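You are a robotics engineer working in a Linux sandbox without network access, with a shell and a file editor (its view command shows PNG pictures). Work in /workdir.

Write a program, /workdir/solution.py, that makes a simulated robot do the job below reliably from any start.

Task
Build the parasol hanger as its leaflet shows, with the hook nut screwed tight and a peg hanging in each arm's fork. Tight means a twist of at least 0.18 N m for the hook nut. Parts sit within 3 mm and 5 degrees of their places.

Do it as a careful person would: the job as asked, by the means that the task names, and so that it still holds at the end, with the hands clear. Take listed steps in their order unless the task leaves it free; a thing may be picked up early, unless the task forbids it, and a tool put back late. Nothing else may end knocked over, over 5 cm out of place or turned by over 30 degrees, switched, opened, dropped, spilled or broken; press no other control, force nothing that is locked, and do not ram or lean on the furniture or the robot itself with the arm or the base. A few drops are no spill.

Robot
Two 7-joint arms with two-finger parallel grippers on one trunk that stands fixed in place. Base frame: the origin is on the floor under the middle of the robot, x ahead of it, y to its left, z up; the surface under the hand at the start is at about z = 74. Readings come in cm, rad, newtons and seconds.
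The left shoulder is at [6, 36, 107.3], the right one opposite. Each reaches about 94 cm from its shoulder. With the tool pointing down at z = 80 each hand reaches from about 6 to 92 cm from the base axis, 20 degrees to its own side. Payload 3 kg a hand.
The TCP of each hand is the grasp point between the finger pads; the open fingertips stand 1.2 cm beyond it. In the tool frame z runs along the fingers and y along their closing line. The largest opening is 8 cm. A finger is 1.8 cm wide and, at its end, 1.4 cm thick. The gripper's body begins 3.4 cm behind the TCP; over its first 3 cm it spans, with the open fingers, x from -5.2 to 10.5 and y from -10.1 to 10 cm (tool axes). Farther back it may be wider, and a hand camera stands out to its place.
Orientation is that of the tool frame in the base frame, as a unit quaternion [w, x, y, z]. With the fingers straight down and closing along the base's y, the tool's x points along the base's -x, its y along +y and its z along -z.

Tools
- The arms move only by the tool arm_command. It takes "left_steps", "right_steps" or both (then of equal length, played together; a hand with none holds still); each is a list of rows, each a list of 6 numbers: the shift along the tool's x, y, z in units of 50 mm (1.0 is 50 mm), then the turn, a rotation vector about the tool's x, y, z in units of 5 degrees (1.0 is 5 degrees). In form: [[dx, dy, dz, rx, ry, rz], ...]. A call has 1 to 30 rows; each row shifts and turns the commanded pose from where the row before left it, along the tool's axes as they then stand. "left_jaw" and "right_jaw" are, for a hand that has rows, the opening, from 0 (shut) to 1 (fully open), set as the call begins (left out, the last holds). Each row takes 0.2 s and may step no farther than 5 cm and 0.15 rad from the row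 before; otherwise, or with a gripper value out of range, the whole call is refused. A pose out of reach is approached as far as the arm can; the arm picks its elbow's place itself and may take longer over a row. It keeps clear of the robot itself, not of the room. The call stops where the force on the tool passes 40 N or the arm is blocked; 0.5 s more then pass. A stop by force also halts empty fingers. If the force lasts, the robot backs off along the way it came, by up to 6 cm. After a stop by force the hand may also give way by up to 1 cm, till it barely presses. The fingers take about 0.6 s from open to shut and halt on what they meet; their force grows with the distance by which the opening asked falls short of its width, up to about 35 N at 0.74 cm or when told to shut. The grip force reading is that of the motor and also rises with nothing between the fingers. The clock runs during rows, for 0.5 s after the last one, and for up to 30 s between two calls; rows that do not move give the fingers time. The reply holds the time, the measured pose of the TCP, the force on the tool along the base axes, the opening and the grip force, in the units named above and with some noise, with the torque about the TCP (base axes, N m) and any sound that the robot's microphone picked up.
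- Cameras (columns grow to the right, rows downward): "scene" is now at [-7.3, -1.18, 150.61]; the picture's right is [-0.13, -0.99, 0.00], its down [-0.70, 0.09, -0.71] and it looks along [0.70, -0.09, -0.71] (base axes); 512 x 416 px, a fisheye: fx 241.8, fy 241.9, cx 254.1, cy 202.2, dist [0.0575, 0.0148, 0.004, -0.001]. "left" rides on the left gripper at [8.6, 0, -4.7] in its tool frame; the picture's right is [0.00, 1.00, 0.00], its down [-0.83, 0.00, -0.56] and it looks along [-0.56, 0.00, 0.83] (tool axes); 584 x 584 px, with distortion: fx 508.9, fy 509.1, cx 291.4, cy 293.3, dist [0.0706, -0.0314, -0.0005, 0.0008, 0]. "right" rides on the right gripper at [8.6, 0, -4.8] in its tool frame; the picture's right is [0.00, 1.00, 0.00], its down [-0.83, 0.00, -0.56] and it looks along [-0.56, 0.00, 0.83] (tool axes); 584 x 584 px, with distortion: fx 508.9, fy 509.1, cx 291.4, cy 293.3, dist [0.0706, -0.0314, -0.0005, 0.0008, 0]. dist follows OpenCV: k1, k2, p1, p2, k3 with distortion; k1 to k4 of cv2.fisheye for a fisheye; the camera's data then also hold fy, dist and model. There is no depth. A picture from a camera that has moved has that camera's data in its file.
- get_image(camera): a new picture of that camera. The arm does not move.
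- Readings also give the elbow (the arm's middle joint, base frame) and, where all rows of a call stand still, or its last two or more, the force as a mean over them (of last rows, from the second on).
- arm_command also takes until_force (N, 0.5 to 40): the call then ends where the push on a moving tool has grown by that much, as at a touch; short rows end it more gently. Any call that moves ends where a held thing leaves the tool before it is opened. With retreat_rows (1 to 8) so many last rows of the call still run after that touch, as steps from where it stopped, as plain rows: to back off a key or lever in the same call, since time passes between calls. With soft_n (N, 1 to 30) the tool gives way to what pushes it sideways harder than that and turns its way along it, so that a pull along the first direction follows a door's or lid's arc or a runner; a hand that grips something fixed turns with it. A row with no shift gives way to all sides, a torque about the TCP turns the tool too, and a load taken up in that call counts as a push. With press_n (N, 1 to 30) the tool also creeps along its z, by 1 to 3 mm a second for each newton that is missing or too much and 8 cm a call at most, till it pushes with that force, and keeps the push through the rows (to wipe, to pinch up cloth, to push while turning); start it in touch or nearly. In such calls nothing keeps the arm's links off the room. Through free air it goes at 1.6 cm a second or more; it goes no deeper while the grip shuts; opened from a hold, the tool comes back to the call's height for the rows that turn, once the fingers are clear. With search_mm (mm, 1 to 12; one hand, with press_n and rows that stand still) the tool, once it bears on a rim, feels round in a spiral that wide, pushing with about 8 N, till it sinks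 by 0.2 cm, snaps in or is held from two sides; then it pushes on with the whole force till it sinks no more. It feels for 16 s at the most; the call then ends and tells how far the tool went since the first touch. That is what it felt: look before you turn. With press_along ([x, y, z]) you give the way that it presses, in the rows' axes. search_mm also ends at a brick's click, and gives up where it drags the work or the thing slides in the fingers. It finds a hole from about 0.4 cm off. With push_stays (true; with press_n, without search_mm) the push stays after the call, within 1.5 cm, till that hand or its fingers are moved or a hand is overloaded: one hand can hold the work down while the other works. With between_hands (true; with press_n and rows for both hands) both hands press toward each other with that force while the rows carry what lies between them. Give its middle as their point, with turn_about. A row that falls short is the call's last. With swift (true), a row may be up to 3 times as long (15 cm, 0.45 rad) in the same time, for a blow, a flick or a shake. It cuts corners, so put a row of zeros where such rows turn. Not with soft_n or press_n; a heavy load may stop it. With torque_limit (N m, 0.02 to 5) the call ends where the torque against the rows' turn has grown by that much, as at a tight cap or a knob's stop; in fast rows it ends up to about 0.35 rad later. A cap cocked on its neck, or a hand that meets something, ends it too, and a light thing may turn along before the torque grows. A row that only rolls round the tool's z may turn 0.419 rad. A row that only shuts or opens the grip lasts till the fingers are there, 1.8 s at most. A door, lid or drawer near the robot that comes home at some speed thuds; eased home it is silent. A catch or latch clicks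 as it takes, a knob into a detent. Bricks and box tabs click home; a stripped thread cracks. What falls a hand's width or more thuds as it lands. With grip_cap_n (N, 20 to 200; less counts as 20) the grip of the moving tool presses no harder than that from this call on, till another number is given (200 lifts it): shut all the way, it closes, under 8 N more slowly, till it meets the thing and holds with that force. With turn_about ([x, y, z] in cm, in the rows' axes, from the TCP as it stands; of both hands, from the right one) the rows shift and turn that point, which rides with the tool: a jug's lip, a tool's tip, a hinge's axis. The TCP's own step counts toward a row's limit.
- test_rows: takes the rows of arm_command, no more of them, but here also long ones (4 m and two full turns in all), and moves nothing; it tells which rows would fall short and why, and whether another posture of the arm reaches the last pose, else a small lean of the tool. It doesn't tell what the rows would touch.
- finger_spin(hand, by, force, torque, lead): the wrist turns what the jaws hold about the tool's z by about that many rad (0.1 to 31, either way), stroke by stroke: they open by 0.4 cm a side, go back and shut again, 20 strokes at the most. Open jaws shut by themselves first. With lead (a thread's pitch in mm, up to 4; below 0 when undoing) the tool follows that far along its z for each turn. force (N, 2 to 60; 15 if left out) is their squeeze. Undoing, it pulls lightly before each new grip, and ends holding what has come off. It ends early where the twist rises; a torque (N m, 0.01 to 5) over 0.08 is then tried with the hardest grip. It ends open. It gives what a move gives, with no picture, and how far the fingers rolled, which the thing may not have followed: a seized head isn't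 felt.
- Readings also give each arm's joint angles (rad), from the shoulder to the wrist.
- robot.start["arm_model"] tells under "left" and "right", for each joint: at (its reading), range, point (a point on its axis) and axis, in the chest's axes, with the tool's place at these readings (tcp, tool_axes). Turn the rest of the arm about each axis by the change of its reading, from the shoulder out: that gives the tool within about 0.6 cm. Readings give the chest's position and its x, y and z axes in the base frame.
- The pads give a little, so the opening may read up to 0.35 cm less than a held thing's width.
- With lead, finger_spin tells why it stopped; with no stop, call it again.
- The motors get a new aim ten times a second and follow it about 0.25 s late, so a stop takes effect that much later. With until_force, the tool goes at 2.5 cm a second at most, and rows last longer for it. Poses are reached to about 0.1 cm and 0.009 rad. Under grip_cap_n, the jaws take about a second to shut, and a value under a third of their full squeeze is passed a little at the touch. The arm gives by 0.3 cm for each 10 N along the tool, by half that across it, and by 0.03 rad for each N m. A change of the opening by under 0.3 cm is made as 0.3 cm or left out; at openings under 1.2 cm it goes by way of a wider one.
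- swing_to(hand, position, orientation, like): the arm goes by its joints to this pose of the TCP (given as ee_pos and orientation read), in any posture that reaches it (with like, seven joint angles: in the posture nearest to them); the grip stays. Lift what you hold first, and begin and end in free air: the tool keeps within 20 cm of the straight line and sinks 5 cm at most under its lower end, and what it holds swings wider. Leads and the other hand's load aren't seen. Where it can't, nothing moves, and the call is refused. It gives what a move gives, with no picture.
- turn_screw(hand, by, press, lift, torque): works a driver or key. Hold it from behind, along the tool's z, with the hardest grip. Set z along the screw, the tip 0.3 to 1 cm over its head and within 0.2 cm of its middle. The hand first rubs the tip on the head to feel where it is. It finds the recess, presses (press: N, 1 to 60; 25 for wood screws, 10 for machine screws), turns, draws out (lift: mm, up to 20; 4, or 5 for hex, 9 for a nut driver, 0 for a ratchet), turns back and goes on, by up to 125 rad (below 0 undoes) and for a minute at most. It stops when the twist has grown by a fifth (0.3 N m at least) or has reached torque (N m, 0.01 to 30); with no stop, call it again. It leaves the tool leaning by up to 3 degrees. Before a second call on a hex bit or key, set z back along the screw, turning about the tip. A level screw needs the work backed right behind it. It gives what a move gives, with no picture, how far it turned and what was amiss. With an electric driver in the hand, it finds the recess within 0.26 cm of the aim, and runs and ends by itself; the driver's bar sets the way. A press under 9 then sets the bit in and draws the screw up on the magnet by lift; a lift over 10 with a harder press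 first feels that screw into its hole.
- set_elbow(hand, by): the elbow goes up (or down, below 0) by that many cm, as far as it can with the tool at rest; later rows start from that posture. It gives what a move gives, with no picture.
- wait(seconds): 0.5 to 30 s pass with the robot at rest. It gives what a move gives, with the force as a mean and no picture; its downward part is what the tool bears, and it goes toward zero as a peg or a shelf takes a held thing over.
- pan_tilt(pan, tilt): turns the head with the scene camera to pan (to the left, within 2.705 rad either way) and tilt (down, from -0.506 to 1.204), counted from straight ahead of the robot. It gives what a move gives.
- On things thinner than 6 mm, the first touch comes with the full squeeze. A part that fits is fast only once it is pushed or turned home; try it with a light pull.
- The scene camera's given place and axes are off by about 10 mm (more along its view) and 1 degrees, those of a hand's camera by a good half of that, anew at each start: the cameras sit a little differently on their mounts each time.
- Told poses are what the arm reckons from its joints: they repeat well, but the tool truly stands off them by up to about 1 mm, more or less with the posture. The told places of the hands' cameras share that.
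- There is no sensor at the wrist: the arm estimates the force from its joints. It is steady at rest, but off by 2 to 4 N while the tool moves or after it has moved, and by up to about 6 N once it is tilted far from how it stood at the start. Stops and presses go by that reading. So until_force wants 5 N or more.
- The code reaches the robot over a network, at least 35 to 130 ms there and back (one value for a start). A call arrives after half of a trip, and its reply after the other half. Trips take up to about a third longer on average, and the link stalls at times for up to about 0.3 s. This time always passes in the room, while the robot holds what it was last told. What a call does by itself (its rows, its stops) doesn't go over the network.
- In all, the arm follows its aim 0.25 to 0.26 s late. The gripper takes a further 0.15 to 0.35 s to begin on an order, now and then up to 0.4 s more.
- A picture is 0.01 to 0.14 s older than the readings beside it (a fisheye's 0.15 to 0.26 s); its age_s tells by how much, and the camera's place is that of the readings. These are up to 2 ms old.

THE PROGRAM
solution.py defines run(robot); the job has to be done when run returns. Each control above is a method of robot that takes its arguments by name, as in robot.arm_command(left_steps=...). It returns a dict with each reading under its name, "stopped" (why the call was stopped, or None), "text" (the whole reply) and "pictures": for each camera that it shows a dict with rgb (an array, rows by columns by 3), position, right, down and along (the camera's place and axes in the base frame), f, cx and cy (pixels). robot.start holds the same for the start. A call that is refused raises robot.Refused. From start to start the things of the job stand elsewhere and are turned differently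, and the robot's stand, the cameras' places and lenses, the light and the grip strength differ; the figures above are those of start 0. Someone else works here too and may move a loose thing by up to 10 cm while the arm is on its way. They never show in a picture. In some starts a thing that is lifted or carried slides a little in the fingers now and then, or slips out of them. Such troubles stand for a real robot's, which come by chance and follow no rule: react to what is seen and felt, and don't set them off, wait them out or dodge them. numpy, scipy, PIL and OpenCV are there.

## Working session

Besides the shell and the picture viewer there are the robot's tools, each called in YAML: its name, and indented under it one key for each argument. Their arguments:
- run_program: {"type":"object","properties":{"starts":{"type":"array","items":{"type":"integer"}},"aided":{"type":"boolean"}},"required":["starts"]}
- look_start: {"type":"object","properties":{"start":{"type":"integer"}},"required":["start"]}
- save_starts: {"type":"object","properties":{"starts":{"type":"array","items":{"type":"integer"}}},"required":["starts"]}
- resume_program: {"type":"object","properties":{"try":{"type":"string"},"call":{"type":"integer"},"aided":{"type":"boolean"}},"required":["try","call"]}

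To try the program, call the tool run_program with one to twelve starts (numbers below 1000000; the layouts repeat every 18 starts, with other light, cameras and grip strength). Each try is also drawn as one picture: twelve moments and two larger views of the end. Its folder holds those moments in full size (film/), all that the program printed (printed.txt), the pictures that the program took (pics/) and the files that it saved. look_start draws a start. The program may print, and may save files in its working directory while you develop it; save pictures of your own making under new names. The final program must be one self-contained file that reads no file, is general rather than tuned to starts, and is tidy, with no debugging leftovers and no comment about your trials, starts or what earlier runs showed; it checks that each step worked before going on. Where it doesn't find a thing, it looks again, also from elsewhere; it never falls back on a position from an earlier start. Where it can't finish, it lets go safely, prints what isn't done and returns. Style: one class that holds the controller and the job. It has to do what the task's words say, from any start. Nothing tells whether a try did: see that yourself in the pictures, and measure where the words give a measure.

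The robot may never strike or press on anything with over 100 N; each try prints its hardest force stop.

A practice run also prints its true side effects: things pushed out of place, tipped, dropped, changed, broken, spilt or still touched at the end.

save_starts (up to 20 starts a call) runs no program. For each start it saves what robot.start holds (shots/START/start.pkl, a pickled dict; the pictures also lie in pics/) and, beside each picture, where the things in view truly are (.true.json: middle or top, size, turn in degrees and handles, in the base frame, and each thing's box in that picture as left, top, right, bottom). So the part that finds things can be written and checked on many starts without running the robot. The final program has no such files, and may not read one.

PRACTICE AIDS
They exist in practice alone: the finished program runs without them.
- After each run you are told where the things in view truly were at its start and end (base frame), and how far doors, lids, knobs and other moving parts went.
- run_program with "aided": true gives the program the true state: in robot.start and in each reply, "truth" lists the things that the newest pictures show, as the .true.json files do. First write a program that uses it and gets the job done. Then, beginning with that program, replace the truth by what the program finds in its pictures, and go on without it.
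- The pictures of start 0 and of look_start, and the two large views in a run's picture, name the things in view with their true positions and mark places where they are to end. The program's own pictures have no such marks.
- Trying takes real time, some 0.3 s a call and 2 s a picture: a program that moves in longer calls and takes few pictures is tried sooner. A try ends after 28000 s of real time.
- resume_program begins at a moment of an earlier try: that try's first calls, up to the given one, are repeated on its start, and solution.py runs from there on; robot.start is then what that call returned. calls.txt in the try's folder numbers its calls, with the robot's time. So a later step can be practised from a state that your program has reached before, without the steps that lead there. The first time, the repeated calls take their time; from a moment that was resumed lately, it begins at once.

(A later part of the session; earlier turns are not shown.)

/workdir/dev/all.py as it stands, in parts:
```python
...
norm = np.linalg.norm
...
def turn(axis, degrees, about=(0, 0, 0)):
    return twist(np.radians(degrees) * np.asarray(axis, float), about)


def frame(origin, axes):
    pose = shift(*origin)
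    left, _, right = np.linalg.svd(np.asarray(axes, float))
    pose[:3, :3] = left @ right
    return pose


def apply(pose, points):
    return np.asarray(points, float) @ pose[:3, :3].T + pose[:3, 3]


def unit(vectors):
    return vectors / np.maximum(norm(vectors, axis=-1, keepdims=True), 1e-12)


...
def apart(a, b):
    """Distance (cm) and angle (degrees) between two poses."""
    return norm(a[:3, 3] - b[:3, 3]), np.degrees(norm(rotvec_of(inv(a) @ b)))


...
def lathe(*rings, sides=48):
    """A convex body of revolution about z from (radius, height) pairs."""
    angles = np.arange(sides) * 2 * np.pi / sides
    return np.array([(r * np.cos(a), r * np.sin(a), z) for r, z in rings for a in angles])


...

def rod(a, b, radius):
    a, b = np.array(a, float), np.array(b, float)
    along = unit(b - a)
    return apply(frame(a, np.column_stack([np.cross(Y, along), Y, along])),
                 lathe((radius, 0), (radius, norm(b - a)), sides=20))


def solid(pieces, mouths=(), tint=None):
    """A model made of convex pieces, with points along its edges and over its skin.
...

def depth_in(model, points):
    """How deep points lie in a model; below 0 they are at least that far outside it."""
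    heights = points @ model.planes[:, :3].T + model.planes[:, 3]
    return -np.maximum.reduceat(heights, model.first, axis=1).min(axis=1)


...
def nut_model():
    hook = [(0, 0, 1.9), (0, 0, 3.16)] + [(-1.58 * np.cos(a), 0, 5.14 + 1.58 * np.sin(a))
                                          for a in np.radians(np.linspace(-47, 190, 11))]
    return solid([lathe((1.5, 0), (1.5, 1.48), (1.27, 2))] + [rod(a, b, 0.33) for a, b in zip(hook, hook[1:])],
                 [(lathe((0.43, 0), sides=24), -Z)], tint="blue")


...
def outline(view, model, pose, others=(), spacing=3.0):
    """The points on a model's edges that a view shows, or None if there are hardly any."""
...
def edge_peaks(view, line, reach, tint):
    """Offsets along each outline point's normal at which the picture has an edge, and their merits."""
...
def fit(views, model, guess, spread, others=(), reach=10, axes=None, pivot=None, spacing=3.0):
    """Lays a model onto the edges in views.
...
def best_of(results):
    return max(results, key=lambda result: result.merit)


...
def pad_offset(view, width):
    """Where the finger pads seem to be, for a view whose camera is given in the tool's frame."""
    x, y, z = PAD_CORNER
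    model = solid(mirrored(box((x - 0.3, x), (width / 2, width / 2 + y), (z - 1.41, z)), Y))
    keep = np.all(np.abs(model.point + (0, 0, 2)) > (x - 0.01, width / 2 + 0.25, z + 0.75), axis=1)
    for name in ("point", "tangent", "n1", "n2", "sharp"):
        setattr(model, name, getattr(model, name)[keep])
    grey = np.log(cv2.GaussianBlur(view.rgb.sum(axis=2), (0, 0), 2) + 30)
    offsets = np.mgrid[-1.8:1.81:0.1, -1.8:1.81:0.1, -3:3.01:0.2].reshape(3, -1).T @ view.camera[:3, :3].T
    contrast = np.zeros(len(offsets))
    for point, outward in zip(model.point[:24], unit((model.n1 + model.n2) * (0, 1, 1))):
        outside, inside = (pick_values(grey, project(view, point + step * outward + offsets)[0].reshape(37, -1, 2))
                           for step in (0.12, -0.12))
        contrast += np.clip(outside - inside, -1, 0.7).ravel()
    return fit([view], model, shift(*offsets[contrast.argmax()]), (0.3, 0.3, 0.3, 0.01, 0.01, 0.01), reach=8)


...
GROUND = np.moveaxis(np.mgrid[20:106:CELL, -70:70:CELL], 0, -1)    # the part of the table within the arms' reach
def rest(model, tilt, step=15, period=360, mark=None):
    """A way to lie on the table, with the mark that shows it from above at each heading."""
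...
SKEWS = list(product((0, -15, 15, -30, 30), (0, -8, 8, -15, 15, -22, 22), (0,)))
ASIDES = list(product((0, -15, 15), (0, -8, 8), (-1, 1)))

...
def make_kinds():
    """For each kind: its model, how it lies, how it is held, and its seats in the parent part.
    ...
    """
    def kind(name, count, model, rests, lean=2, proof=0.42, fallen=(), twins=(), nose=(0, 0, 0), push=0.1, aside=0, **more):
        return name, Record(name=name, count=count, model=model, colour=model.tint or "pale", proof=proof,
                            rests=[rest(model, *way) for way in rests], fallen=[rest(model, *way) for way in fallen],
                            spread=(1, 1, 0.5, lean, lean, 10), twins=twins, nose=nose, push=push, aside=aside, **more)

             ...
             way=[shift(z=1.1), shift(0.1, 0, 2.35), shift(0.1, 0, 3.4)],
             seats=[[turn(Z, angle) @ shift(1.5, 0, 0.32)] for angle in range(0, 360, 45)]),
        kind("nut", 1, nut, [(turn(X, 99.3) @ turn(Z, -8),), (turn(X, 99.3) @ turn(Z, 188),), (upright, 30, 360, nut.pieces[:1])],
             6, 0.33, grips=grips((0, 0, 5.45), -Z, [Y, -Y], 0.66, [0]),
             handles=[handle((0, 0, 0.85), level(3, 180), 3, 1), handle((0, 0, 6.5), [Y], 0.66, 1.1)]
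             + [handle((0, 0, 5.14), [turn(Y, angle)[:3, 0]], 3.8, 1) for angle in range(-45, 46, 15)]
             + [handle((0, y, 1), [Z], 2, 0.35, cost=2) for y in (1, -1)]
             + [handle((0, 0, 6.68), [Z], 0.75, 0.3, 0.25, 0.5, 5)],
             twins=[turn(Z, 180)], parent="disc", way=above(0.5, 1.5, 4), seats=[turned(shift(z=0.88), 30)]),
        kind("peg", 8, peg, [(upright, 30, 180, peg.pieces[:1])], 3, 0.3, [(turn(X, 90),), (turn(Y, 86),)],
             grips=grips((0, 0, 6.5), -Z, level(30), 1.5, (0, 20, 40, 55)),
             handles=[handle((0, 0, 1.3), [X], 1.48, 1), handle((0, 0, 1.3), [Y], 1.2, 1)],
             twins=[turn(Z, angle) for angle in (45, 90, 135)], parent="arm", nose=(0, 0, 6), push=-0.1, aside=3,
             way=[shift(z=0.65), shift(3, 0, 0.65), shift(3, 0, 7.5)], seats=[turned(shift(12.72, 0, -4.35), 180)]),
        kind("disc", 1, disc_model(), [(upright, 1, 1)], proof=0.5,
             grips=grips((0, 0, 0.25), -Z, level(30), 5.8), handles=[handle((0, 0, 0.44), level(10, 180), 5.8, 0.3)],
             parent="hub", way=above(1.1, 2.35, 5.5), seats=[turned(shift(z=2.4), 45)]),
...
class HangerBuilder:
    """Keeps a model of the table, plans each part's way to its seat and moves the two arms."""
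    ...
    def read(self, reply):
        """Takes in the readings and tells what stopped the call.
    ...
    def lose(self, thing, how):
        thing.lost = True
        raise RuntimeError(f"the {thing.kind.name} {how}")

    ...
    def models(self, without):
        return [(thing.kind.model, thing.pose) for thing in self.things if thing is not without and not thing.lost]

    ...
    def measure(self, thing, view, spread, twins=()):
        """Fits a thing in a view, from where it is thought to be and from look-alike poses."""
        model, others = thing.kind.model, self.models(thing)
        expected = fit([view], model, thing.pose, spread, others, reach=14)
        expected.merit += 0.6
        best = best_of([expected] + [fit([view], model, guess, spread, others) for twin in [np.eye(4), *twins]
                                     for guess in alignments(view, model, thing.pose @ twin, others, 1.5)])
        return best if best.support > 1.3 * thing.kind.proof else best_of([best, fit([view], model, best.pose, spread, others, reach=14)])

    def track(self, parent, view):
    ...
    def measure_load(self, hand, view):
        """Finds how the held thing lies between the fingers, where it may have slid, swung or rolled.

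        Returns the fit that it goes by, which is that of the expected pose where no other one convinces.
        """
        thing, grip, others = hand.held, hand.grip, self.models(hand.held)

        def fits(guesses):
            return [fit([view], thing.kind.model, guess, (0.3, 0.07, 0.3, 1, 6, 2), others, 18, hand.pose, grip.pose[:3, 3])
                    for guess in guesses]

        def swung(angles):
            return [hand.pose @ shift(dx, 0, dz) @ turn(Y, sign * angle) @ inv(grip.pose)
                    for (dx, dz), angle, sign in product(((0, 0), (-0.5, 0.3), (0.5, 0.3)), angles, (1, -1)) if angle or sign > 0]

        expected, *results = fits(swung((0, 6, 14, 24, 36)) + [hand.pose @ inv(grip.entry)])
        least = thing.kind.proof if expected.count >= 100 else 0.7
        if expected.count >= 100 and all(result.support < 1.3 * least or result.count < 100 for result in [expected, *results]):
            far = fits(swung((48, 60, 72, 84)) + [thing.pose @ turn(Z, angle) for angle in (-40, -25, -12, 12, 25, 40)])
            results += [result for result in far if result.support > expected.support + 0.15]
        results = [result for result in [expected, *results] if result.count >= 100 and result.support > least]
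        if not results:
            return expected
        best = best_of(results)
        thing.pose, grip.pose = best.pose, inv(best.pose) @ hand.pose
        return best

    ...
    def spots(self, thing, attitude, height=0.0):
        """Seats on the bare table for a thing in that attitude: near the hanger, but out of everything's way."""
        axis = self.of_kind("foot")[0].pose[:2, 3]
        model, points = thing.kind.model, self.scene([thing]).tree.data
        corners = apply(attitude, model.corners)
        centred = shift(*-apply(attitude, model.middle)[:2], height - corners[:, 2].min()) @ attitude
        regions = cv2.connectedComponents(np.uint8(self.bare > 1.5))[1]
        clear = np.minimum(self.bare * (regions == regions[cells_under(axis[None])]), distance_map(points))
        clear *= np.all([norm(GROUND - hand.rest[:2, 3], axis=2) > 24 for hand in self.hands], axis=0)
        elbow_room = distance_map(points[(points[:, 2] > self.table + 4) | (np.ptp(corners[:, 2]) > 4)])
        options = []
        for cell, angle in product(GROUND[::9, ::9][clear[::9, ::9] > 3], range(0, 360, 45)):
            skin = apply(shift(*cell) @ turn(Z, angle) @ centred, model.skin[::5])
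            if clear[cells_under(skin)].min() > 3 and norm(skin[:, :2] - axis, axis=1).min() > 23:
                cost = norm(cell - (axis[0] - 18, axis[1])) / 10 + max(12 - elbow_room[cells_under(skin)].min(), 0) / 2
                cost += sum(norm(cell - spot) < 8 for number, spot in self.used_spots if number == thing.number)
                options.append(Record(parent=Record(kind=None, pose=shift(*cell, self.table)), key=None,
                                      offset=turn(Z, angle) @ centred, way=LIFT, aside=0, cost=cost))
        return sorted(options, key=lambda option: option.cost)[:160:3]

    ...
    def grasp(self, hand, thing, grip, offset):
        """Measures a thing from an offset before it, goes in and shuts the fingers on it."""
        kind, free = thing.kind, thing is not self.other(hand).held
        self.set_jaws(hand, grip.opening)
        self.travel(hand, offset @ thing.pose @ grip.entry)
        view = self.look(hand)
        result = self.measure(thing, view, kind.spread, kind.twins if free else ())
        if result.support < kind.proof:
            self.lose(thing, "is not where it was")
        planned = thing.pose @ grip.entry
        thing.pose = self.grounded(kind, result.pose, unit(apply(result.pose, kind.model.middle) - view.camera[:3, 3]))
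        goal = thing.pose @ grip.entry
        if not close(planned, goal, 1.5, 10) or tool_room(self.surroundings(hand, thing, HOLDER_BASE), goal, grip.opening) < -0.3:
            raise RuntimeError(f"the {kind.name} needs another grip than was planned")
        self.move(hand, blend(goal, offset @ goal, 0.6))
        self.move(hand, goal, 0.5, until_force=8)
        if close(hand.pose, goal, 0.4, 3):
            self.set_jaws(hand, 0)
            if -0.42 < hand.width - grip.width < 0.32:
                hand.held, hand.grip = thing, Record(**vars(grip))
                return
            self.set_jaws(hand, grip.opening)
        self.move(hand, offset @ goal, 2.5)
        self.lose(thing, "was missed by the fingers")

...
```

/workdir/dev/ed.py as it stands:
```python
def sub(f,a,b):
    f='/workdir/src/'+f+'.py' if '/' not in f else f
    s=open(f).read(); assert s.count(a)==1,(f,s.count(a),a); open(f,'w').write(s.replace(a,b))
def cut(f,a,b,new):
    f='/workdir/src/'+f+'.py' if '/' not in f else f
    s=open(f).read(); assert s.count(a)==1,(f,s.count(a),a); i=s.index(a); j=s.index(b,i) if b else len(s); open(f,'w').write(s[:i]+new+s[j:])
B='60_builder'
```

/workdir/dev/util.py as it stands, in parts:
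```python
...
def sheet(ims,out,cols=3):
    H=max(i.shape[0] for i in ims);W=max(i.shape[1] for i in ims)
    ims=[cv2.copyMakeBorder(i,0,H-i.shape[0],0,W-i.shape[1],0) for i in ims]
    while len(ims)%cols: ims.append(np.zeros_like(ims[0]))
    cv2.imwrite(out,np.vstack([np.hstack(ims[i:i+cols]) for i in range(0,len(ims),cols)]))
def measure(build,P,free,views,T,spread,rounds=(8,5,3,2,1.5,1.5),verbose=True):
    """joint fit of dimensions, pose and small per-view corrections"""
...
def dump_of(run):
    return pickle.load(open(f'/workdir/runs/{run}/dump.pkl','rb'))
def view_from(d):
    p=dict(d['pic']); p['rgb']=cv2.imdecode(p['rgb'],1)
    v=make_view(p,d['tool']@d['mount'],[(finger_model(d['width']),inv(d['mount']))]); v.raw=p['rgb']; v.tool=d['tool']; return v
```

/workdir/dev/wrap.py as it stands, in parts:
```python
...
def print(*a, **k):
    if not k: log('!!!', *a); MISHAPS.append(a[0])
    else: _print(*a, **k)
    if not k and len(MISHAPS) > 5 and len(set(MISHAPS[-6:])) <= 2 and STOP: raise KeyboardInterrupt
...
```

View /workdir/v/a.png

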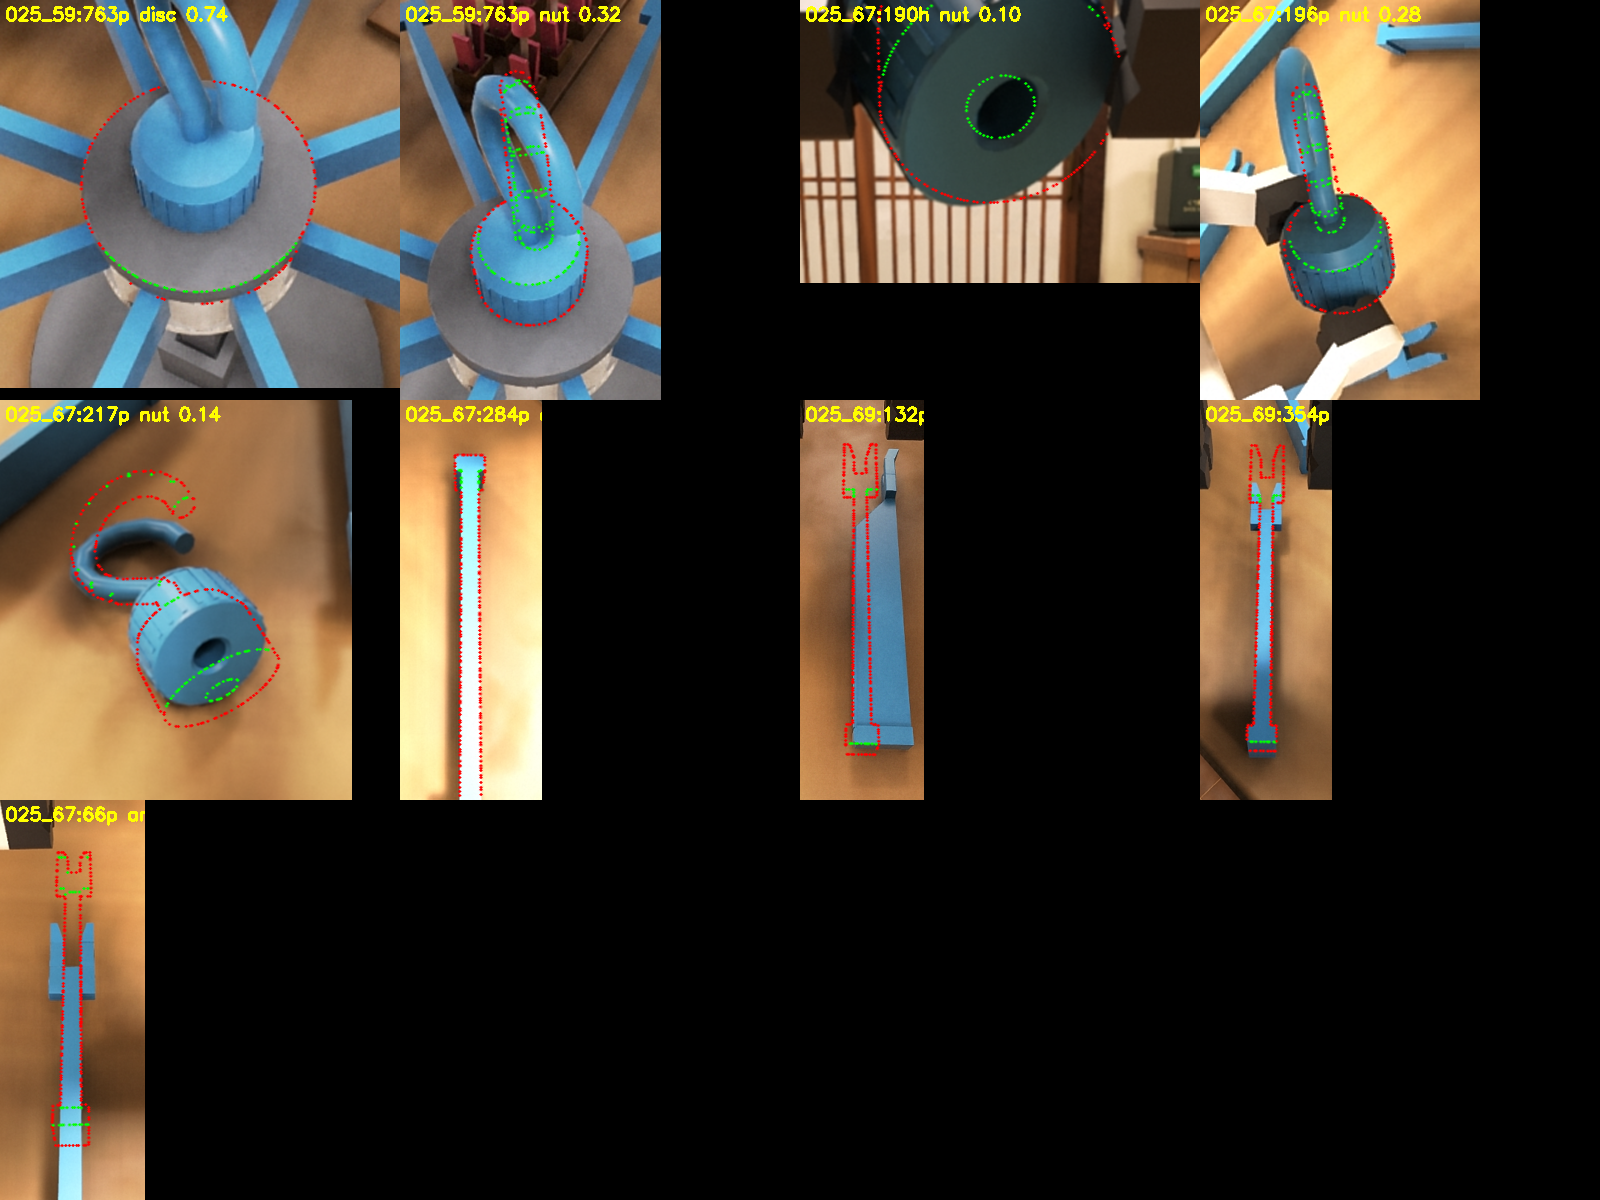

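```bash
cd /workdir; dev/lg 025_start69 60 360 260 | grep -a '^>\|!!!\|STOCK\|REFUSED\|line_up' | grep -av 'release\|survey\|take_stock' | cut -c1-150 | head -90; grep -a STOCK runs/025_start69/log.txt | head -4 | sed 's/peg\[[^]]*\]//g'
```

```text
 STOCK table 74.00 leaflet[81.85 2.48 74.00|-0.0 -0.0 -1.0] foot[61.09 6.03 74.02|-0.2 -0.1 -0.4] arm[53.05 -30.09 74.02|-0.1 0.4 -161.8] arm[37.92 -1
> clear_way
> restage (204)
> grasp right disc[44.27 4.38 74.01|-0.2 0.3 25.2] grip[0.00 0.00 1.45|180.0 0.0 -90.0] [0.00 0.00 7.00|0.0 0.0 0.0]
> set_down right (54)
 = line_up right -> seat[33.50 5.60 74.00|0.0 0.0 0.0] 1.4s
> confirm disc[33.55 5.58 74.01|0.0 -0.0 -0.1] 
> restage (58)
> grasp right arm[51.15 19.61 74.01|10.2 -12.4 -6.7] grip[4.00 0.00 2.31|180.0 -12.0 180.0] [0.00 0.00 7.00|0.0 0.0 0.0]
!!! Mishap: the arm needs another grip than was planned
> clear_way
> restage (43)
> grasp right peg[71.80 -8.20 74.44|-0.3 -0.0 97.4] grip[0.00 0.00 7.70|180.0 0.0 180.0] [0.00 0.00 7.00|0.0 0.0 0.0]
> set_down right (54)
 = line_up right -> seat[20.00 13.70 74.00|0.0 0.0 45.0] 3.5s
> confirm peg[20.03 13.72 74.03|0.1 0.1 45.0] 
> restage (89)
> grasp left arm[50.79 11.91 73.94|-1.3 -3.0 178.7] grip[7.04 0.00 2.15|180.0 -3.0 180.0] [0.00 0.00 7.00|0.0 0.0 0.0]
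> set_down left (54)
 = line_up left -> seat[25.40 1.88 73.96|0.0 0.0 -90.0] 1.4s
> confirm arm[25.48 1.86 74.16|-0.1 0.1 -89.9] 
!!! Mishap: the arm did not stay where it was put
 STOCK table 74.00 leaflet[81.85 2.48 74.00|-0.0 -0.0 -1.0] foot[61.11 6.05 74.07|0.1 0.1 0.0] arm[53.00 -30.10 74.01|-1.0 0.3 -161.7] arm[24.88 2.18 
> clear_way
> restage (15)
> grasp left arm[57.89 23.72 74.73|1.6 -0.2 86.4] grip[9.30 0.00 2.31|180.0 -12.2 180.0] [0.00 0.00 7.00|0.0 0.0 0.0]
> set_down left (54)
 = line_up left -> seat[31.19 -21.01 73.96|0.0 0.0 45.0] 1.4s
> confirm arm[31.22 -21.23 74.14|-0.1 0.5 45.3] 
> restage (22)
> grasp left nut[75.21 4.17 75.71|-99.2 -2.6 33.3] grip[0.02 -0.36 0.79|180.0 87.1 -87.0] [0.00 0.00 7.00|0.0 0.0 0.0]
> hand_over left (54)
> grasp right nut[52.04 -9.72 87.20|-43.4 -2.2 177.6] grip[0.00 0.00 6.65|180.0 0.0 0.0] [-0.01 -4.81 5.08|0.0 0.0 0.0]
> set_down right (54)
 REFUSED swing_to it found no way there; nothing moved
 = line_up right -> seat[25.41 24.49 74.00|0.0 0.0 -45.0] 3.2s
> confirm nut[25.50 24.61 74.16|0.1 0.2 -44.8] 
> restage (66)
> grasp left arm[50.24 18.82 73.96|1.0 -0.4 -5.0] grip[2.20 0.00 2.15|180.0 0.4 0.0] [0.00 0.00 7.00|0.0 0.0 0.0]
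> set_down left (54)
 = line_up left -> seat[12.91 -18.70 73.96|0.0 0.0 0.0] 1.4s
> confirm arm[12.96 -18.73 74.15|0.0 -0.0 -0.0] 
!!! Mishap: the arm did not stay where it was put
 STOCK table 74.00 leaflet[81.85 2.48 74.00|-0.0 -0.0 -1.0] foot[61.05 6.04 73.98|0.2 0.0 -1.1] arm[31.01 -20.93 73.98|1.1 0.1 44.9] arm[52.76 -30.19 
> clear_way
> restage (0)
> restage (13)
> grasp left arm[13.18 -18.08 75.21|-86.2 -0.7 0.7] grip[2.01 -0.46 1.02|-90.0 0.0 -11.3] [0.00 0.00 7.00|0.0 0.0 0.0]
 REFUSED swing_to it found no way there; nothing moved
!!! Mishap: the left arm was stopped on its way
> clear_way
> restage (0)
> restage (13)
> grasp left arm[13.18 -18.08 75.21|-86.2 -0.7 0.7] grip[2.01 -0.46 1.02|-90.0 0.0 -11.3] [0.00 0.00 7.00|0.0 0.0 0.0]
 REFUSED swing_to it found no way there; nothing moved
!!! Mishap: the left arm was stopped on its way
> clear_way
> restage (0)
> restage (9)
> restage (221)
> grasp left disc[33.68 5.71 74.05|-0.6 0.9 12.2] grip[0.00 0.00 1.45|180.0 0.0 30.0] [0.00 0.00 7.00|0.0 0.0 0.0]
> set_down left (54)
 = line_up left -> seat[38.90 -24.10 74.00|0.0 0.0 -90.0] 1.4s
> confirm disc[38.92 -24.15 74.11|0.1 -0.2 -90.0] 
> restage (0)
> restage (9)
> restage (87)
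> grasp right arm[37.90 -1.34 73.95|-0.7 -1.3 -119.4] grip[4.00 0.00 2.15|180.0 0.0 180.0] [0.00 0.00 7.00|0.0 0.0 0.0]
> set_down right (54)
 = line_up right -> seat[20.39 5.99 73.96|0.0 0.0 45.0] 1.3s
> confirm arm[20.44 6.07 76.12|0.3 -0.6 44.9] 
!!! Mishap: the arm did not stay where it was put
   STOCK table 74.00 leaflet[81.85 2.48 74.00|-0.0 -0.0 -1.0] foot[61.09 6.03 74.02|-0.2 -0.1 -0.4] arm[53.05 -30.09 74.02|-0.1 0.4 -161.8] arm[37.92 -1.44 73.94|-0.3 -1.6 -119.8] arm[62.95 -38.24 73.98|-1.2 0.1 48.2] arm[50.79 11.91 73.94|-1.3 -3.0 178.7] arm[57.82 23.74 74.90|0.7 -0.2 86.0] arm[35.17 17.08 74.03|-0.3 0.4 57.5] arm[47.13 24.39 74.81|-0.6 0.4 86.2] arm[51.15 19.61 74.01|10.2 -12.4 -6.7] nut[75.28 4.24 75.69|-98.4 -4.6 34.4]         disc[44.27 4.38 74.01|-0.2 0.3 25.2] hub[84.38 30.56 74.02|0.5 0.1 48.2] post[65.99 26.54 74.00|-0.2 0.1 46.9]
   STOCK table 74.00 leaflet[81.85 2.48 74.00|-0.0 -0.0 -1.0] foot[61.11 6.05 74.07|0.1 0.1 0.0] arm[53.00 -30.10 74.01|-1.0 0.3 -161.7] arm[24.88 2.18 74.50|84.0 -4.7 -89.9] arm[63.03 -38.48 74.32|-3.8 2.1 48.6] arm[37.92 -1.49 74.42|0.5 -1.0 -119.7] arm[57.89 23.72 74.73|1.6 -0.2 86.4] arm[35.20 17.03 74.02|-1.1 0.4 57.4] arm[50.24 18.82 73.96|1.0 -0.4 -5.0] arm[47.40 24.35 74.73|-7.0 1.5 86.2] nut[75.21 4.17 75.71|-99.2 -2.6 33.3]         disc[33.65 5.68 74.02|0.1 -0.6 16.1] hub[84.39 30.49 74.03|0.2 0.6 48.3] post[66.07 26.51 74.00|-0.2 -0.0 45.2]
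   STOCK table 74.00 leaflet[81.85 2.48 74.00|-0.0 -0.0 -1.0] foot[61.05 6.04 73.98|0.2 0.0 -1.1] arm[31.01 -20.93 73.98|1.1 0.1 44.9] arm[52.76 -30.19 73.95|0.6 -0.4 -161.8] arm[13.18 -18.08 75.21|-86.2 -0.7 0.7] arm[37.90 -1.34 73.95|-0.7 -1.3 -119.4] arm[63.09 -38.16 73.95|-0.8 -0.8 48.5] arm[24.60 2.20 74.39|58.3 -3.0 -90.3] arm[35.16 17.07 74.02|-1.3 0.3 57.5] arm[47.09 24.16 76.00|179.4 -1.9 85.8] nut[25.52 24.87 74.01|0.5 -0.0 -45.2]        disc[33.68 5.71 74.05|-0.6 0.9 12.2] hub[84.36 30.53 74.02|-0.3 0.3 48.2] post[65.98 26.62 74.00|0.2 -0.2 50.0]
   STOCK table 74.00 leaflet[81.85 2.48 74.00|-0.0 -0.0 -1.0] foot[61.05 5.98 73.71|0.0 -0.1 -0.9] arm[52.78 -30.28 73.96|1.1 -0.3 -161.7] arm[12.72 -18.12 74.51|-87.8 -1.5 0.7] arm[63.07 -38.32 73.99|-1.4 0.1 48.2] arm[20.47 6.16 74.03|1.3 0.4 45.2] arm[24.78 2.15 74.48|78.3 -2.5 -90.8] arm[31.11 -20.91 73.95|-1.2 -1.9 45.2] arm[47.57 24.40 74.97|-11.8 0.2 85.9] nut[25.57 24.87 74.01|0.6 0.1 -44.7]         disc[38.70 -24.13 74.07|0.8 1.2 0.7] hub[84.38 30.46 74.04|-0.9 0.4 48.2] post[66.00 26.58 74.00|0.1 -0.1 47.1]
```

```bash
cd /workdir; export OMP_NUM_THREADS=1 OPENBLAS_NUM_THREADS=1; cat > /tmp/e.py <<'E'
exec(open('/workdir/dev/ed.py').read())
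sub('10_solids','''def depth_in(''','''def with_edges(model, keep):
    """The model with only those of its edge points."""
    return Record(**{**vars(model), **{name: getattr(model, name)[keep] for name in ("point", "tangent", "n1", "n2", "sharp")}})


def depth_in(''')
sub('30_vision','''    keep = np.all(np.abs(model.point + (0, 0, 2)) > (x - 0.01, width / 2 + 0.25, z + 0.75), axis=1)
    for name in ("point", "tangent", "n1", "n2", "sharp"):
        setattr(model, name, getattr(model, name)[keep])
''','''    model = with_edges(model, np.all(np.abs(model.point + (0, 0, 2)) > (x - 0.01, width / 2 + 0.25, z + 0.75), axis=1))
''')
sub('20_parts','''    return solid([lathe((1.5, 0), (1.5, 1.48), (1.27, 2))] + [rod(a, b, 0.33) for a, b in zip(hook, hook[1:])],
                 [(lathe((0.43, 0), sides=24), -Z)], tint="blue")
''','''    model = solid([lathe((1.5, 0), (1.5, 1.48), (1.27, 2))] + [rod(a, b, 0.33) for a, b in zip(hook, hook[1:])],
                  [(lathe((0.43, 0), sides=24), -Z)], tint="blue")
    joints = model.sharp & (cKDTree(hook[1:-1]).query(model.point)[0] < 0.34)
    return with_edges(model, ~joints)
''')
sub('38_kinds','''fallen=(), twins=(), nose=(0, 0, 0), push=0.1, aside=0, **more):''','''fallen=(), twins=(), spins=(), nose=(0, 0, 0), push=0.1, aside=0, **more):''')
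sub('38_kinds','''twins=twins, nose=nose,''','''twins=twins, spins=spins, nose=nose,''')
sub('38_kinds','''twins=[turn(Z, 180)], parent="disc",''','''twins=[turn(Z, 180)], spins=SPINS, parent="disc",''')
sub('38_kinds','''ASIDES = ''','''SPINS = [turn(Z, angle) for angle in (-40, -25, -12, 12, 25, 40)]    # how a part may have rolled between the fingers
ASIDES = ''')
sub(B,'''[thing.pose @ turn(Z, angle) for angle in (-40, -25, -12, 12, 25, 40)])''','''[thing.pose @ spin for spin in SPINS])''')
sub(B,'''        return best if best.support > 1.3 * thing.kind.proof else best_of([best, fit([view], model, best.pose, spread, others, reach=14)])
''','''        guesses = [best.pose @ spin for spin in [np.eye(4), *thing.kind.spins]] if best.support < 1.3 * thing.kind.proof else []
        return best_of([best] + [fit([view], model, guess, spread, others, reach=14) for guess in guesses])
''')
sub(B,'''        clear *= np.all([norm(GROUND - hand.rest[:2, 3], axis=2) > 24 for hand in self.hands], axis=0)
''','''        clear *= np.all([GROUND[..., 0] > 23] + [norm(GROUND - hand.rest[:2, 3], axis=2) > 24 for hand in self.hands], axis=0)
''')
E
python /tmp/e.py; cat > /tmp/r.py <<'E'
exec(open('/workdir/dev/util.py').read()); K=make_kinds()
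b=HangerBuilder.__new__(HangerBuilder); b.table=74.05
for run in sys.argv[1:]:
    d=dump_of(run); out=[]
    for f in d['fits']:
        k=K[f['kind']]; pick=not f['held'] and tuple(f['spread'])==k.spread
        if f['held'] or k.name!='nut': continue
        v=view_from(d['views'][f['views'][0]]); b.things=[Record(kind=K[n],pose=T,lost=False) for n,T in f['others']]
        air=pick and f['before'][2,3]>80 and f['before'][2,2]<.95
        r=b.measure(Record(kind=k,pose=f['before']),v,f['spread'],k.twins if pick and not air else ())
        out.append('%d%s %.2f>%.2f (%.1f %.0f)'%(f['call'],'A' if air else 'P' if pick else 'c',f['support'],r.support,*apart(r.pose,f['before'])))
    print(run,'; '.join(out),flush=True)
E
(python /tmp/r.py 025_start{55,56,59,63,65,67,68,69} > /tmp/o1 &  python /tmp/r.py 024_start{38,39,40,42,43,44,46,48} > /tmp/o2; wait); cat /tmp/o1 /tmp/o2
```

```text
025_start55 114P 0.61>0.70 (0.1 5); 132A 0.29>0.34 (0.6 8); 146c 0.47>0.51 (1.1 6); 608P 0.67>0.71 (0.6 2); 625A 0.14>0.27 (1.7 22); 655c 0.53>0.47 (1.0 7); 702P 0.68>0.70 (0.3 1); 716A 0.27>0.34 (0.4 2); 734c 0.61>0.65 (0.2 2); 787P 0.63>0.75 (0.4 5); 793P 0.63>0.65 (0.1 1); 849P 0.62>0.67 (0.1 5); 866A 0.30>0.39 (0.5 4)
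025_start56 88P 0.73>0.80 (0.2 1); 106c 0.72>0.82 (0.1 2); 861P 0.80>0.84 (0.1 1); 877A 0.45>0.55 (0.3 2); 936c 0.54>0.69 (0.4 9)
025_start59 83P 0.55>0.68 (0.3 180); 204P 0.55>0.69 (0.3 0); 218c 0.50>0.63 (0.2 1); 704P 0.44>0.56 (0.4 1); 763c 0.32>0.64 (0.4 21); 802c 0.45>0.53 (0.3 13); 810P 0.33>0.67 (0.5 21); 824c 0.34>0.46 (0.4 3)
025_start63 560P 0.77>0.82 (0.1 3); 577A 0.43>0.48 (0.6 8); 635c 0.55>0.73 (0.3 2)
025_start65 445P 0.69>0.71 (0.1 3); 464A 0.41>0.36 (0.4 9); 522c 0.57>0.79 (0.3 6)
025_start67 181P 0.58>0.61 (0.1 1); 196A 0.28>0.57 (0.5 24); 217c 0.14>0.22 (0.7 40); 722P 0.67>0.71 (0.2 2); 738A 0.39>0.48 (0.5 4); 773c 0.55>0.76 (0.6 11); 778P 0.64>0.84 (0.1 2); 816c 0.62>0.82 (0.3 3)
025_start68 536P 0.68>0.71 (0.0 1); 551A 0.44>0.57 (0.5 2); 609c 0.51>0.65 (0.3 5)
025_start69 202P 0.67>0.71 (0.3 9); 216A 0.45>0.55 (0.2 3); 233c 0.62>0.81 (0.3 1); 876P 0.62>0.80 (0.6 1); 938c 0.62>0.78 (0.3 4)
024_start38 88P 0.77>0.88 (0.2 2); 103c 0.70>0.77 (0.3 3)
024_start39 624P 0.76>0.81 (0.1 3); 643A 0.50>0.60 (0.6 3); 703c 0.58>0.75 (0.3 8)
024_start40 88P 0.57>0.67 (0.1 2); 105A 0.40>0.52 (0.2 3); 123c 0.57>0.74 (0.2 1); 654P 0.52>0.65 (0.4 2); 715c 0.51>0.69 (0.3 4)
024_start42 163P 0.67>0.72 (0.1 2); 179A 0.41>0.50 (0.4 4); 198c 0.44>0.56 (0.1 1); 557P 0.49>0.63 (0.3 1); 616c 0.42>0.59 (0.4 10)
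024_start43 70P 0.74>0.77 (0.1 2); 85A 0.44>0.53 (0.3 3); 102c 0.60>0.74 (0.2 2); 764P 0.60>0.76 (0.4 2); 822c 0.55>0.68 (0.3 5)
024_start44 421P 0.66>0.70 (0.1 3); 439A 0.46>0.56 (0.2 4); 497c 0.63>0.84 (0.3 6)
024_start46 133P 0.64>0.69 (0.3 4); 138P 0.70>0.80 (0.3 2); 197P 0.52>0.53 (0.2 0); 213A 0.47>0.49 (0.3 3); 231c 0.54>0.59 (0.3 10); 627P 0.64>0.76 (0.2 1); 686P 0.68>0.75 (0.3 3); 703c 0.62>0.69 (0.3 2); 708P 0.68>0.71 (0.1 1); 724A 0.37>0.47 (0.4 8); 785c 0.48>0.67 (0.4 7)
024_start48 508P 0.66>0.69 (0.1 1); 525A 0.42>0.47 (0.4 0); 586c 0.61>0.81 (0.4 8)
```

```bash
cd /workdir; export OMP_NUM_THREADS=1 OPENBLAS_NUM_THREADS=1; cat > dev/hits.py <<'E'
"""hits.py RUN:CALL... : measure again, with supported points green and others red, and the tint beside"""
exec(open('/workdir/dev/util.py').read()); K=make_kinds()
b=HangerBuilder.__new__(HangerBuilder); b.table=74.05; ims=[]; im2=[]
for a in sys.argv[1:]:
    run,c=a.split(':'); d=dump_of(run.replace('_','_start'))
    f=[f for f in d['fits'] if str(f['call'])==c and not f['held']][-1]; k=K[f['kind']]
    v=view_from(d['views'][f['views'][0]]); b.things=[Record(kind=K[n],pose=T,lost=False) for n,T in f['others']]
    r=b.measure(Record(kind=k,pose=f['before']),v,f['spread'])
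    l=outline(v,k.model,r.pose,b.models(None)); off,mer=edge_peaks(v,l,2.5,k.model.tint); h=(mer*(np.abs(off)<1.1)).max(1)
    lo=np.maximum(l.pixel.min(0)-50,0).astype(int); hi=np.minimum(l.pixel.max(0)+50,584).astype(int); z=500/max(hi-lo)
    for src,L in((v.raw[...,::-1],ims),(cv2.cvtColor(np.uint8(v.tints[k.colour]*255),8),im2)):
        im=cv2.resize(np.ascontiguousarray(src[lo[1]:hi[1],lo[0]:hi[0]]),None,fx=z,fy=z,interpolation=2)
        if L is ims:
            for p,x in zip(l.pixel,h): cv2.circle(im,tuple(np.int32(((p-lo+.5)*z-.5)*16).tolist()),24,(0,int(255*x),int(255*(1-x))),-1,16,4)
        im=np.ascontiguousarray(im[::-1,::-1]); cv2.putText(im,'%s %.2f'%(a,r.support),(5,20),0,.6,(0,255,255),2); L.append(im)
sheet(ims+im2,'/workdir/v/a.png',len(ims))
E
python dev/hits.py 025_55:132 025_55:625 025_55:716 025_65:464
```

```text
(no output)
```

View /workdir/v/a.png

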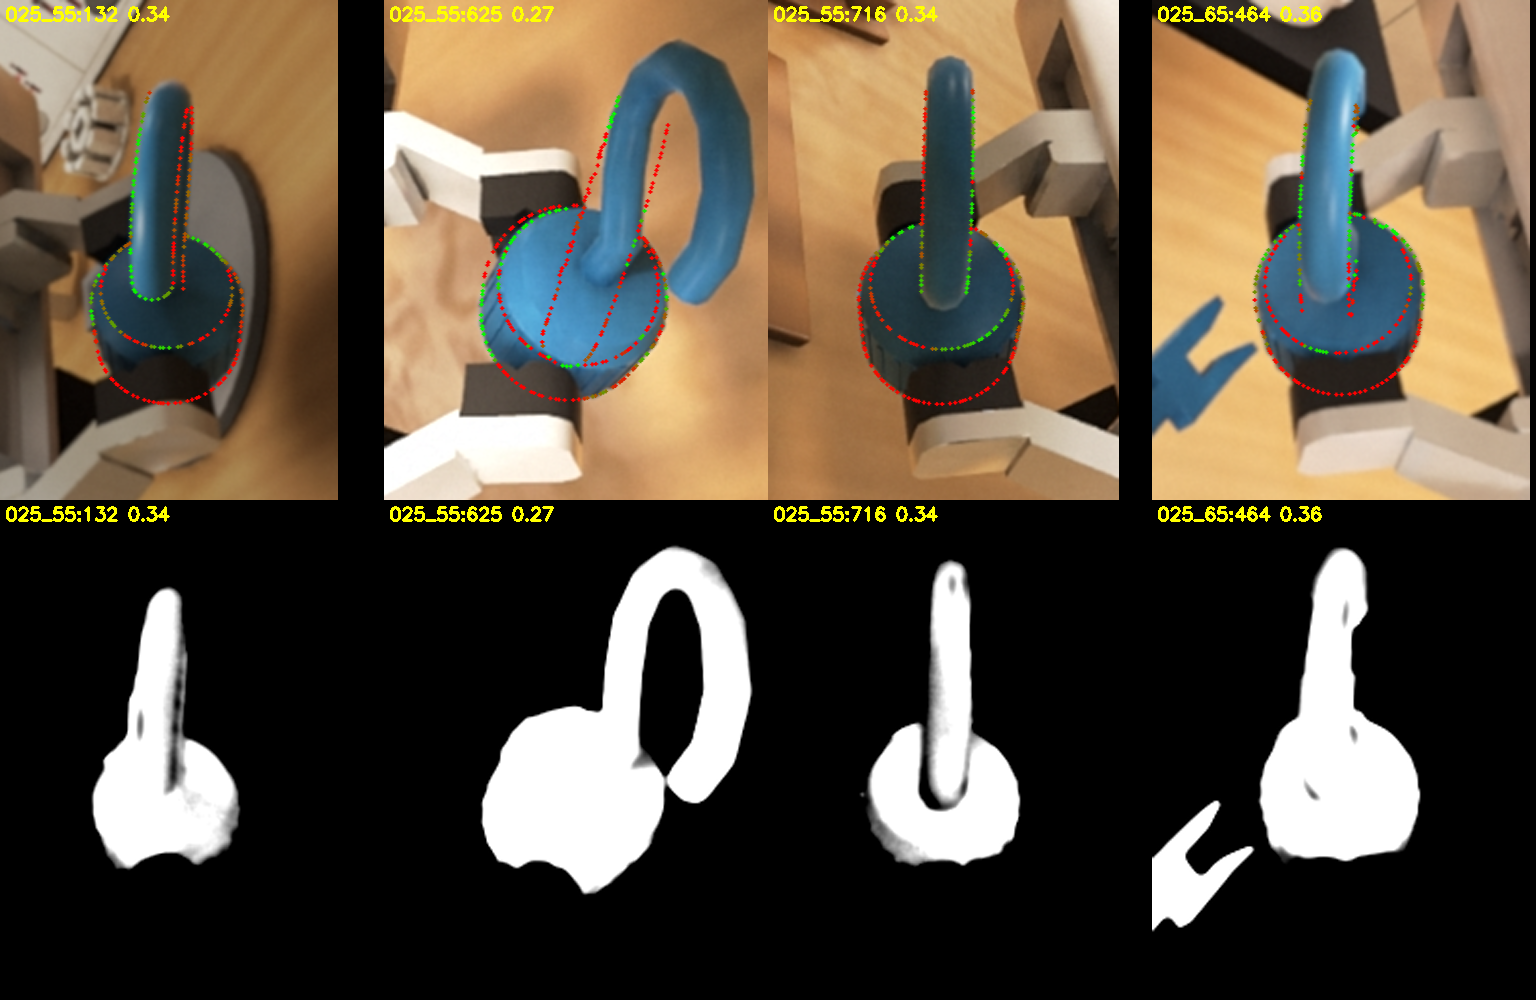

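```bash
cd /workdir; export OMP_NUM_THREADS=1 OPENBLAS_NUM_THREADS=1; cp dev/src_024/{10_solids,20_parts,30_vision}.py src/; cat > /tmp/e.py <<'E'
exec(open('/workdir/dev/ed.py').read())
sub('10_solids','''def rod(a, b, radius):
    a, b = np.array(a, float), np.array(b, float)
    along = unit(b - a)
    return apply(frame(a, np.column_stack([np.cross(Y, along), Y, along])),
                 lathe((radius, 0), (radius, norm(b - a)), sides=20))
''','''def rod(a, b, radius):
    """A round bar with tapered ends, so that a chain of such bars has no sharp edges at its joints."""
    a, b = np.array(a, float), np.array(b, float)
    along, length = unit(b - a), norm(b - a)
    return apply(frame(a, np.column_stack([np.cross(Y, along), Y, along])),
                 lathe((radius - 0.07, -0.125), (radius, 0), (radius, length), (radius - 0.07, length + 0.125), sides=16))
''')
sub('20_parts','np.linspace(-47, 190, 11)','np.linspace(-47, 186, 11)')
sub('38_kinds','''SPINS = [turn(Z, angle) for angle in (-40, -25, -12, 12, 25, 40)]    # how a part may have rolled between the fingers
''','')
sub('38_kinds','spins=SPINS','spins=range(15, 360, 15)')
sub(B,'''[thing.pose @ spin for spin in SPINS])''','''[thing.pose @ turn(Z, angle) for angle in (-40, -25, -12, 12, 25, 40)])''')
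sub(B,'''[best.pose @ spin for spin in [np.eye(4), *thing.kind.spins]] if''','''[best.pose] + [thing.pose @ turn(Z, angle) for angle in thing.kind.spins] if''')
sub(B,'''        guesses = [best.pose] + [thing.pose @ turn(Z, angle) for angle in thing.kind.spins] if best.support < 1.3 * thing.kind.proof else []
''','''        if best.support > 1.3 * thing.kind.proof:
            return best
        guesses = [best.pose] + [thing.pose @ turn(Z, angle) for angle in thing.kind.spins]
''')
sub(B,'''        if result.support < kind.proof:
            self.lose(thing, "is not where it was")
        planned''','''        if result.support < kind.proof * (1 if free else 0.7):
            self.lose(thing, "is not where it was")
        planned''')
E
python /tmp/e.py; python dev/hits.py 025_55:132 025_55:625 025_55:716 025_65:464; (time python /tmp/r.py 025_start{55,56,59,63,65,67,68,69} > /tmp/o1 &  python /tmp/r.py 024_start{38,39,40,42,43,44,46,48} > /tmp/o2; wait); cat /tmp/o1 /tmp/o2
```

```text
025_start55 114P 0.61>0.70 (0.1 6); 132A 0.29>0.33 (0.6 8); 146c 0.47>0.51 (1.2 6); 608P 0.67>0.66 (0.6 2); 625A 0.14>0.16 (1.8 12); 655c 0.53>0.45 (1.0 7); 702P 0.68>0.68 (0.3 1); 716A 0.27>0.33 (0.5 2); 734c 0.61>0.63 (0.2 2); 787P 0.63>0.75 (0.4 5); 793P 0.63>0.62 (0.1 1); 849P 0.62>0.63 (0.1 5); 866A 0.30>0.37 (0.5 4)
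025_start56 88P 0.73>0.79 (0.2 1); 106c 0.72>0.81 (0.1 2); 861P 0.80>0.78 (0.1 1); 877A 0.45>0.55 (0.3 1); 936c 0.54>0.67 (0.4 9)
025_start59 83P 0.55>0.67 (0.3 180); 204P 0.55>0.67 (0.3 1); 218c 0.50>0.60 (0.3 1); 704P 0.44>0.55 (0.4 1); 763c 0.32>0.63 (0.4 20); 802c 0.45>0.54 (0.2 12); 810P 0.33>0.64 (0.5 21); 824c 0.34>0.43 (0.4 4)
025_start63 560P 0.77>0.75 (0.1 3); 577A 0.43>0.52 (0.5 3); 635c 0.55>0.72 (0.3 2)
025_start65 445P 0.69>0.67 (0.1 3); 464A 0.41>0.44 (0.4 5); 522c 0.57>0.77 (0.3 6)
025_start67 181P 0.58>0.61 (0.2 0); 196A 0.28>0.28 (0.9 174); 217c 0.14>0.18 (0.7 2); 722P 0.67>0.69 (0.2 2); 738A 0.39>0.48 (0.5 4); 773c 0.55>0.68 (0.7 11); 778P 0.64>0.81 (0.2 2); 816c 0.62>0.78 (0.3 3)
025_start68 536P 0.68>0.70 (0.0 1); 551A 0.44>0.58 (0.5 2); 609c 0.51>0.63 (0.3 4)
025_start69 202P 0.67>0.67 (0.3 8); 216A 0.45>0.55 (0.2 2); 233c 0.62>0.80 (0.3 1); 876P 0.62>0.77 (0.6 1); 938c 0.62>0.77 (0.3 4)
024_start38 88P 0.77>0.89 (0.2 1); 103c 0.70>0.77 (0.3 3)
024_start39 624P 0.76>0.76 (0.1 3); 643A 0.50>0.59 (0.6 3); 703c 0.58>0.75 (0.3 8)
024_start40 88P 0.57>0.64 (0.1 2); 105A 0.40>0.51 (0.3 2); 123c 0.57>0.73 (0.2 1); 654P 0.52>0.65 (0.4 2); 715c 0.51>0.65 (0.3 4)
024_start42 163P 0.67>0.68 (0.1 1); 179A 0.41>0.50 (0.3 4); 198c 0.44>0.55 (0.1 1); 557P 0.49>0.62 (0.3 1); 616c 0.42>0.56 (0.3 9)
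024_start43 70P 0.74>0.72 (0.1 2); 85A 0.44>0.50 (0.3 2); 102c 0.60>0.73 (0.2 1); 764P 0.60>0.76 (0.3 1); 822c 0.55>0.67 (0.3 5)
024_start44 421P 0.66>0.67 (0.1 2); 439A 0.46>0.57 (0.2 4); 497c 0.63>0.83 (0.4 6)
024_start46 133P 0.64>0.68 (0.3 4); 138P 0.70>0.79 (0.3 2); 197P 0.52>0.54 (0.2 1); 213A 0.47>0.51 (0.3 3); 231c 0.54>0.56 (0.3 9); 627P 0.64>0.75 (0.2 1); 686P 0.68>0.72 (0.3 3); 703c 0.62>0.69 (0.3 2); 708P 0.68>0.69 (0.1 1); 724A 0.37>0.44 (0.4 8); 785c 0.48>0.62 (0.4 7)
024_start48 508P 0.66>0.67 (0.1 1); 525A 0.42>0.48 (0.3 1); 586c 0.61>0.78 (0.4 8)
real	0m36.939s
user	0m36.187s
sys	0m0.431s
```

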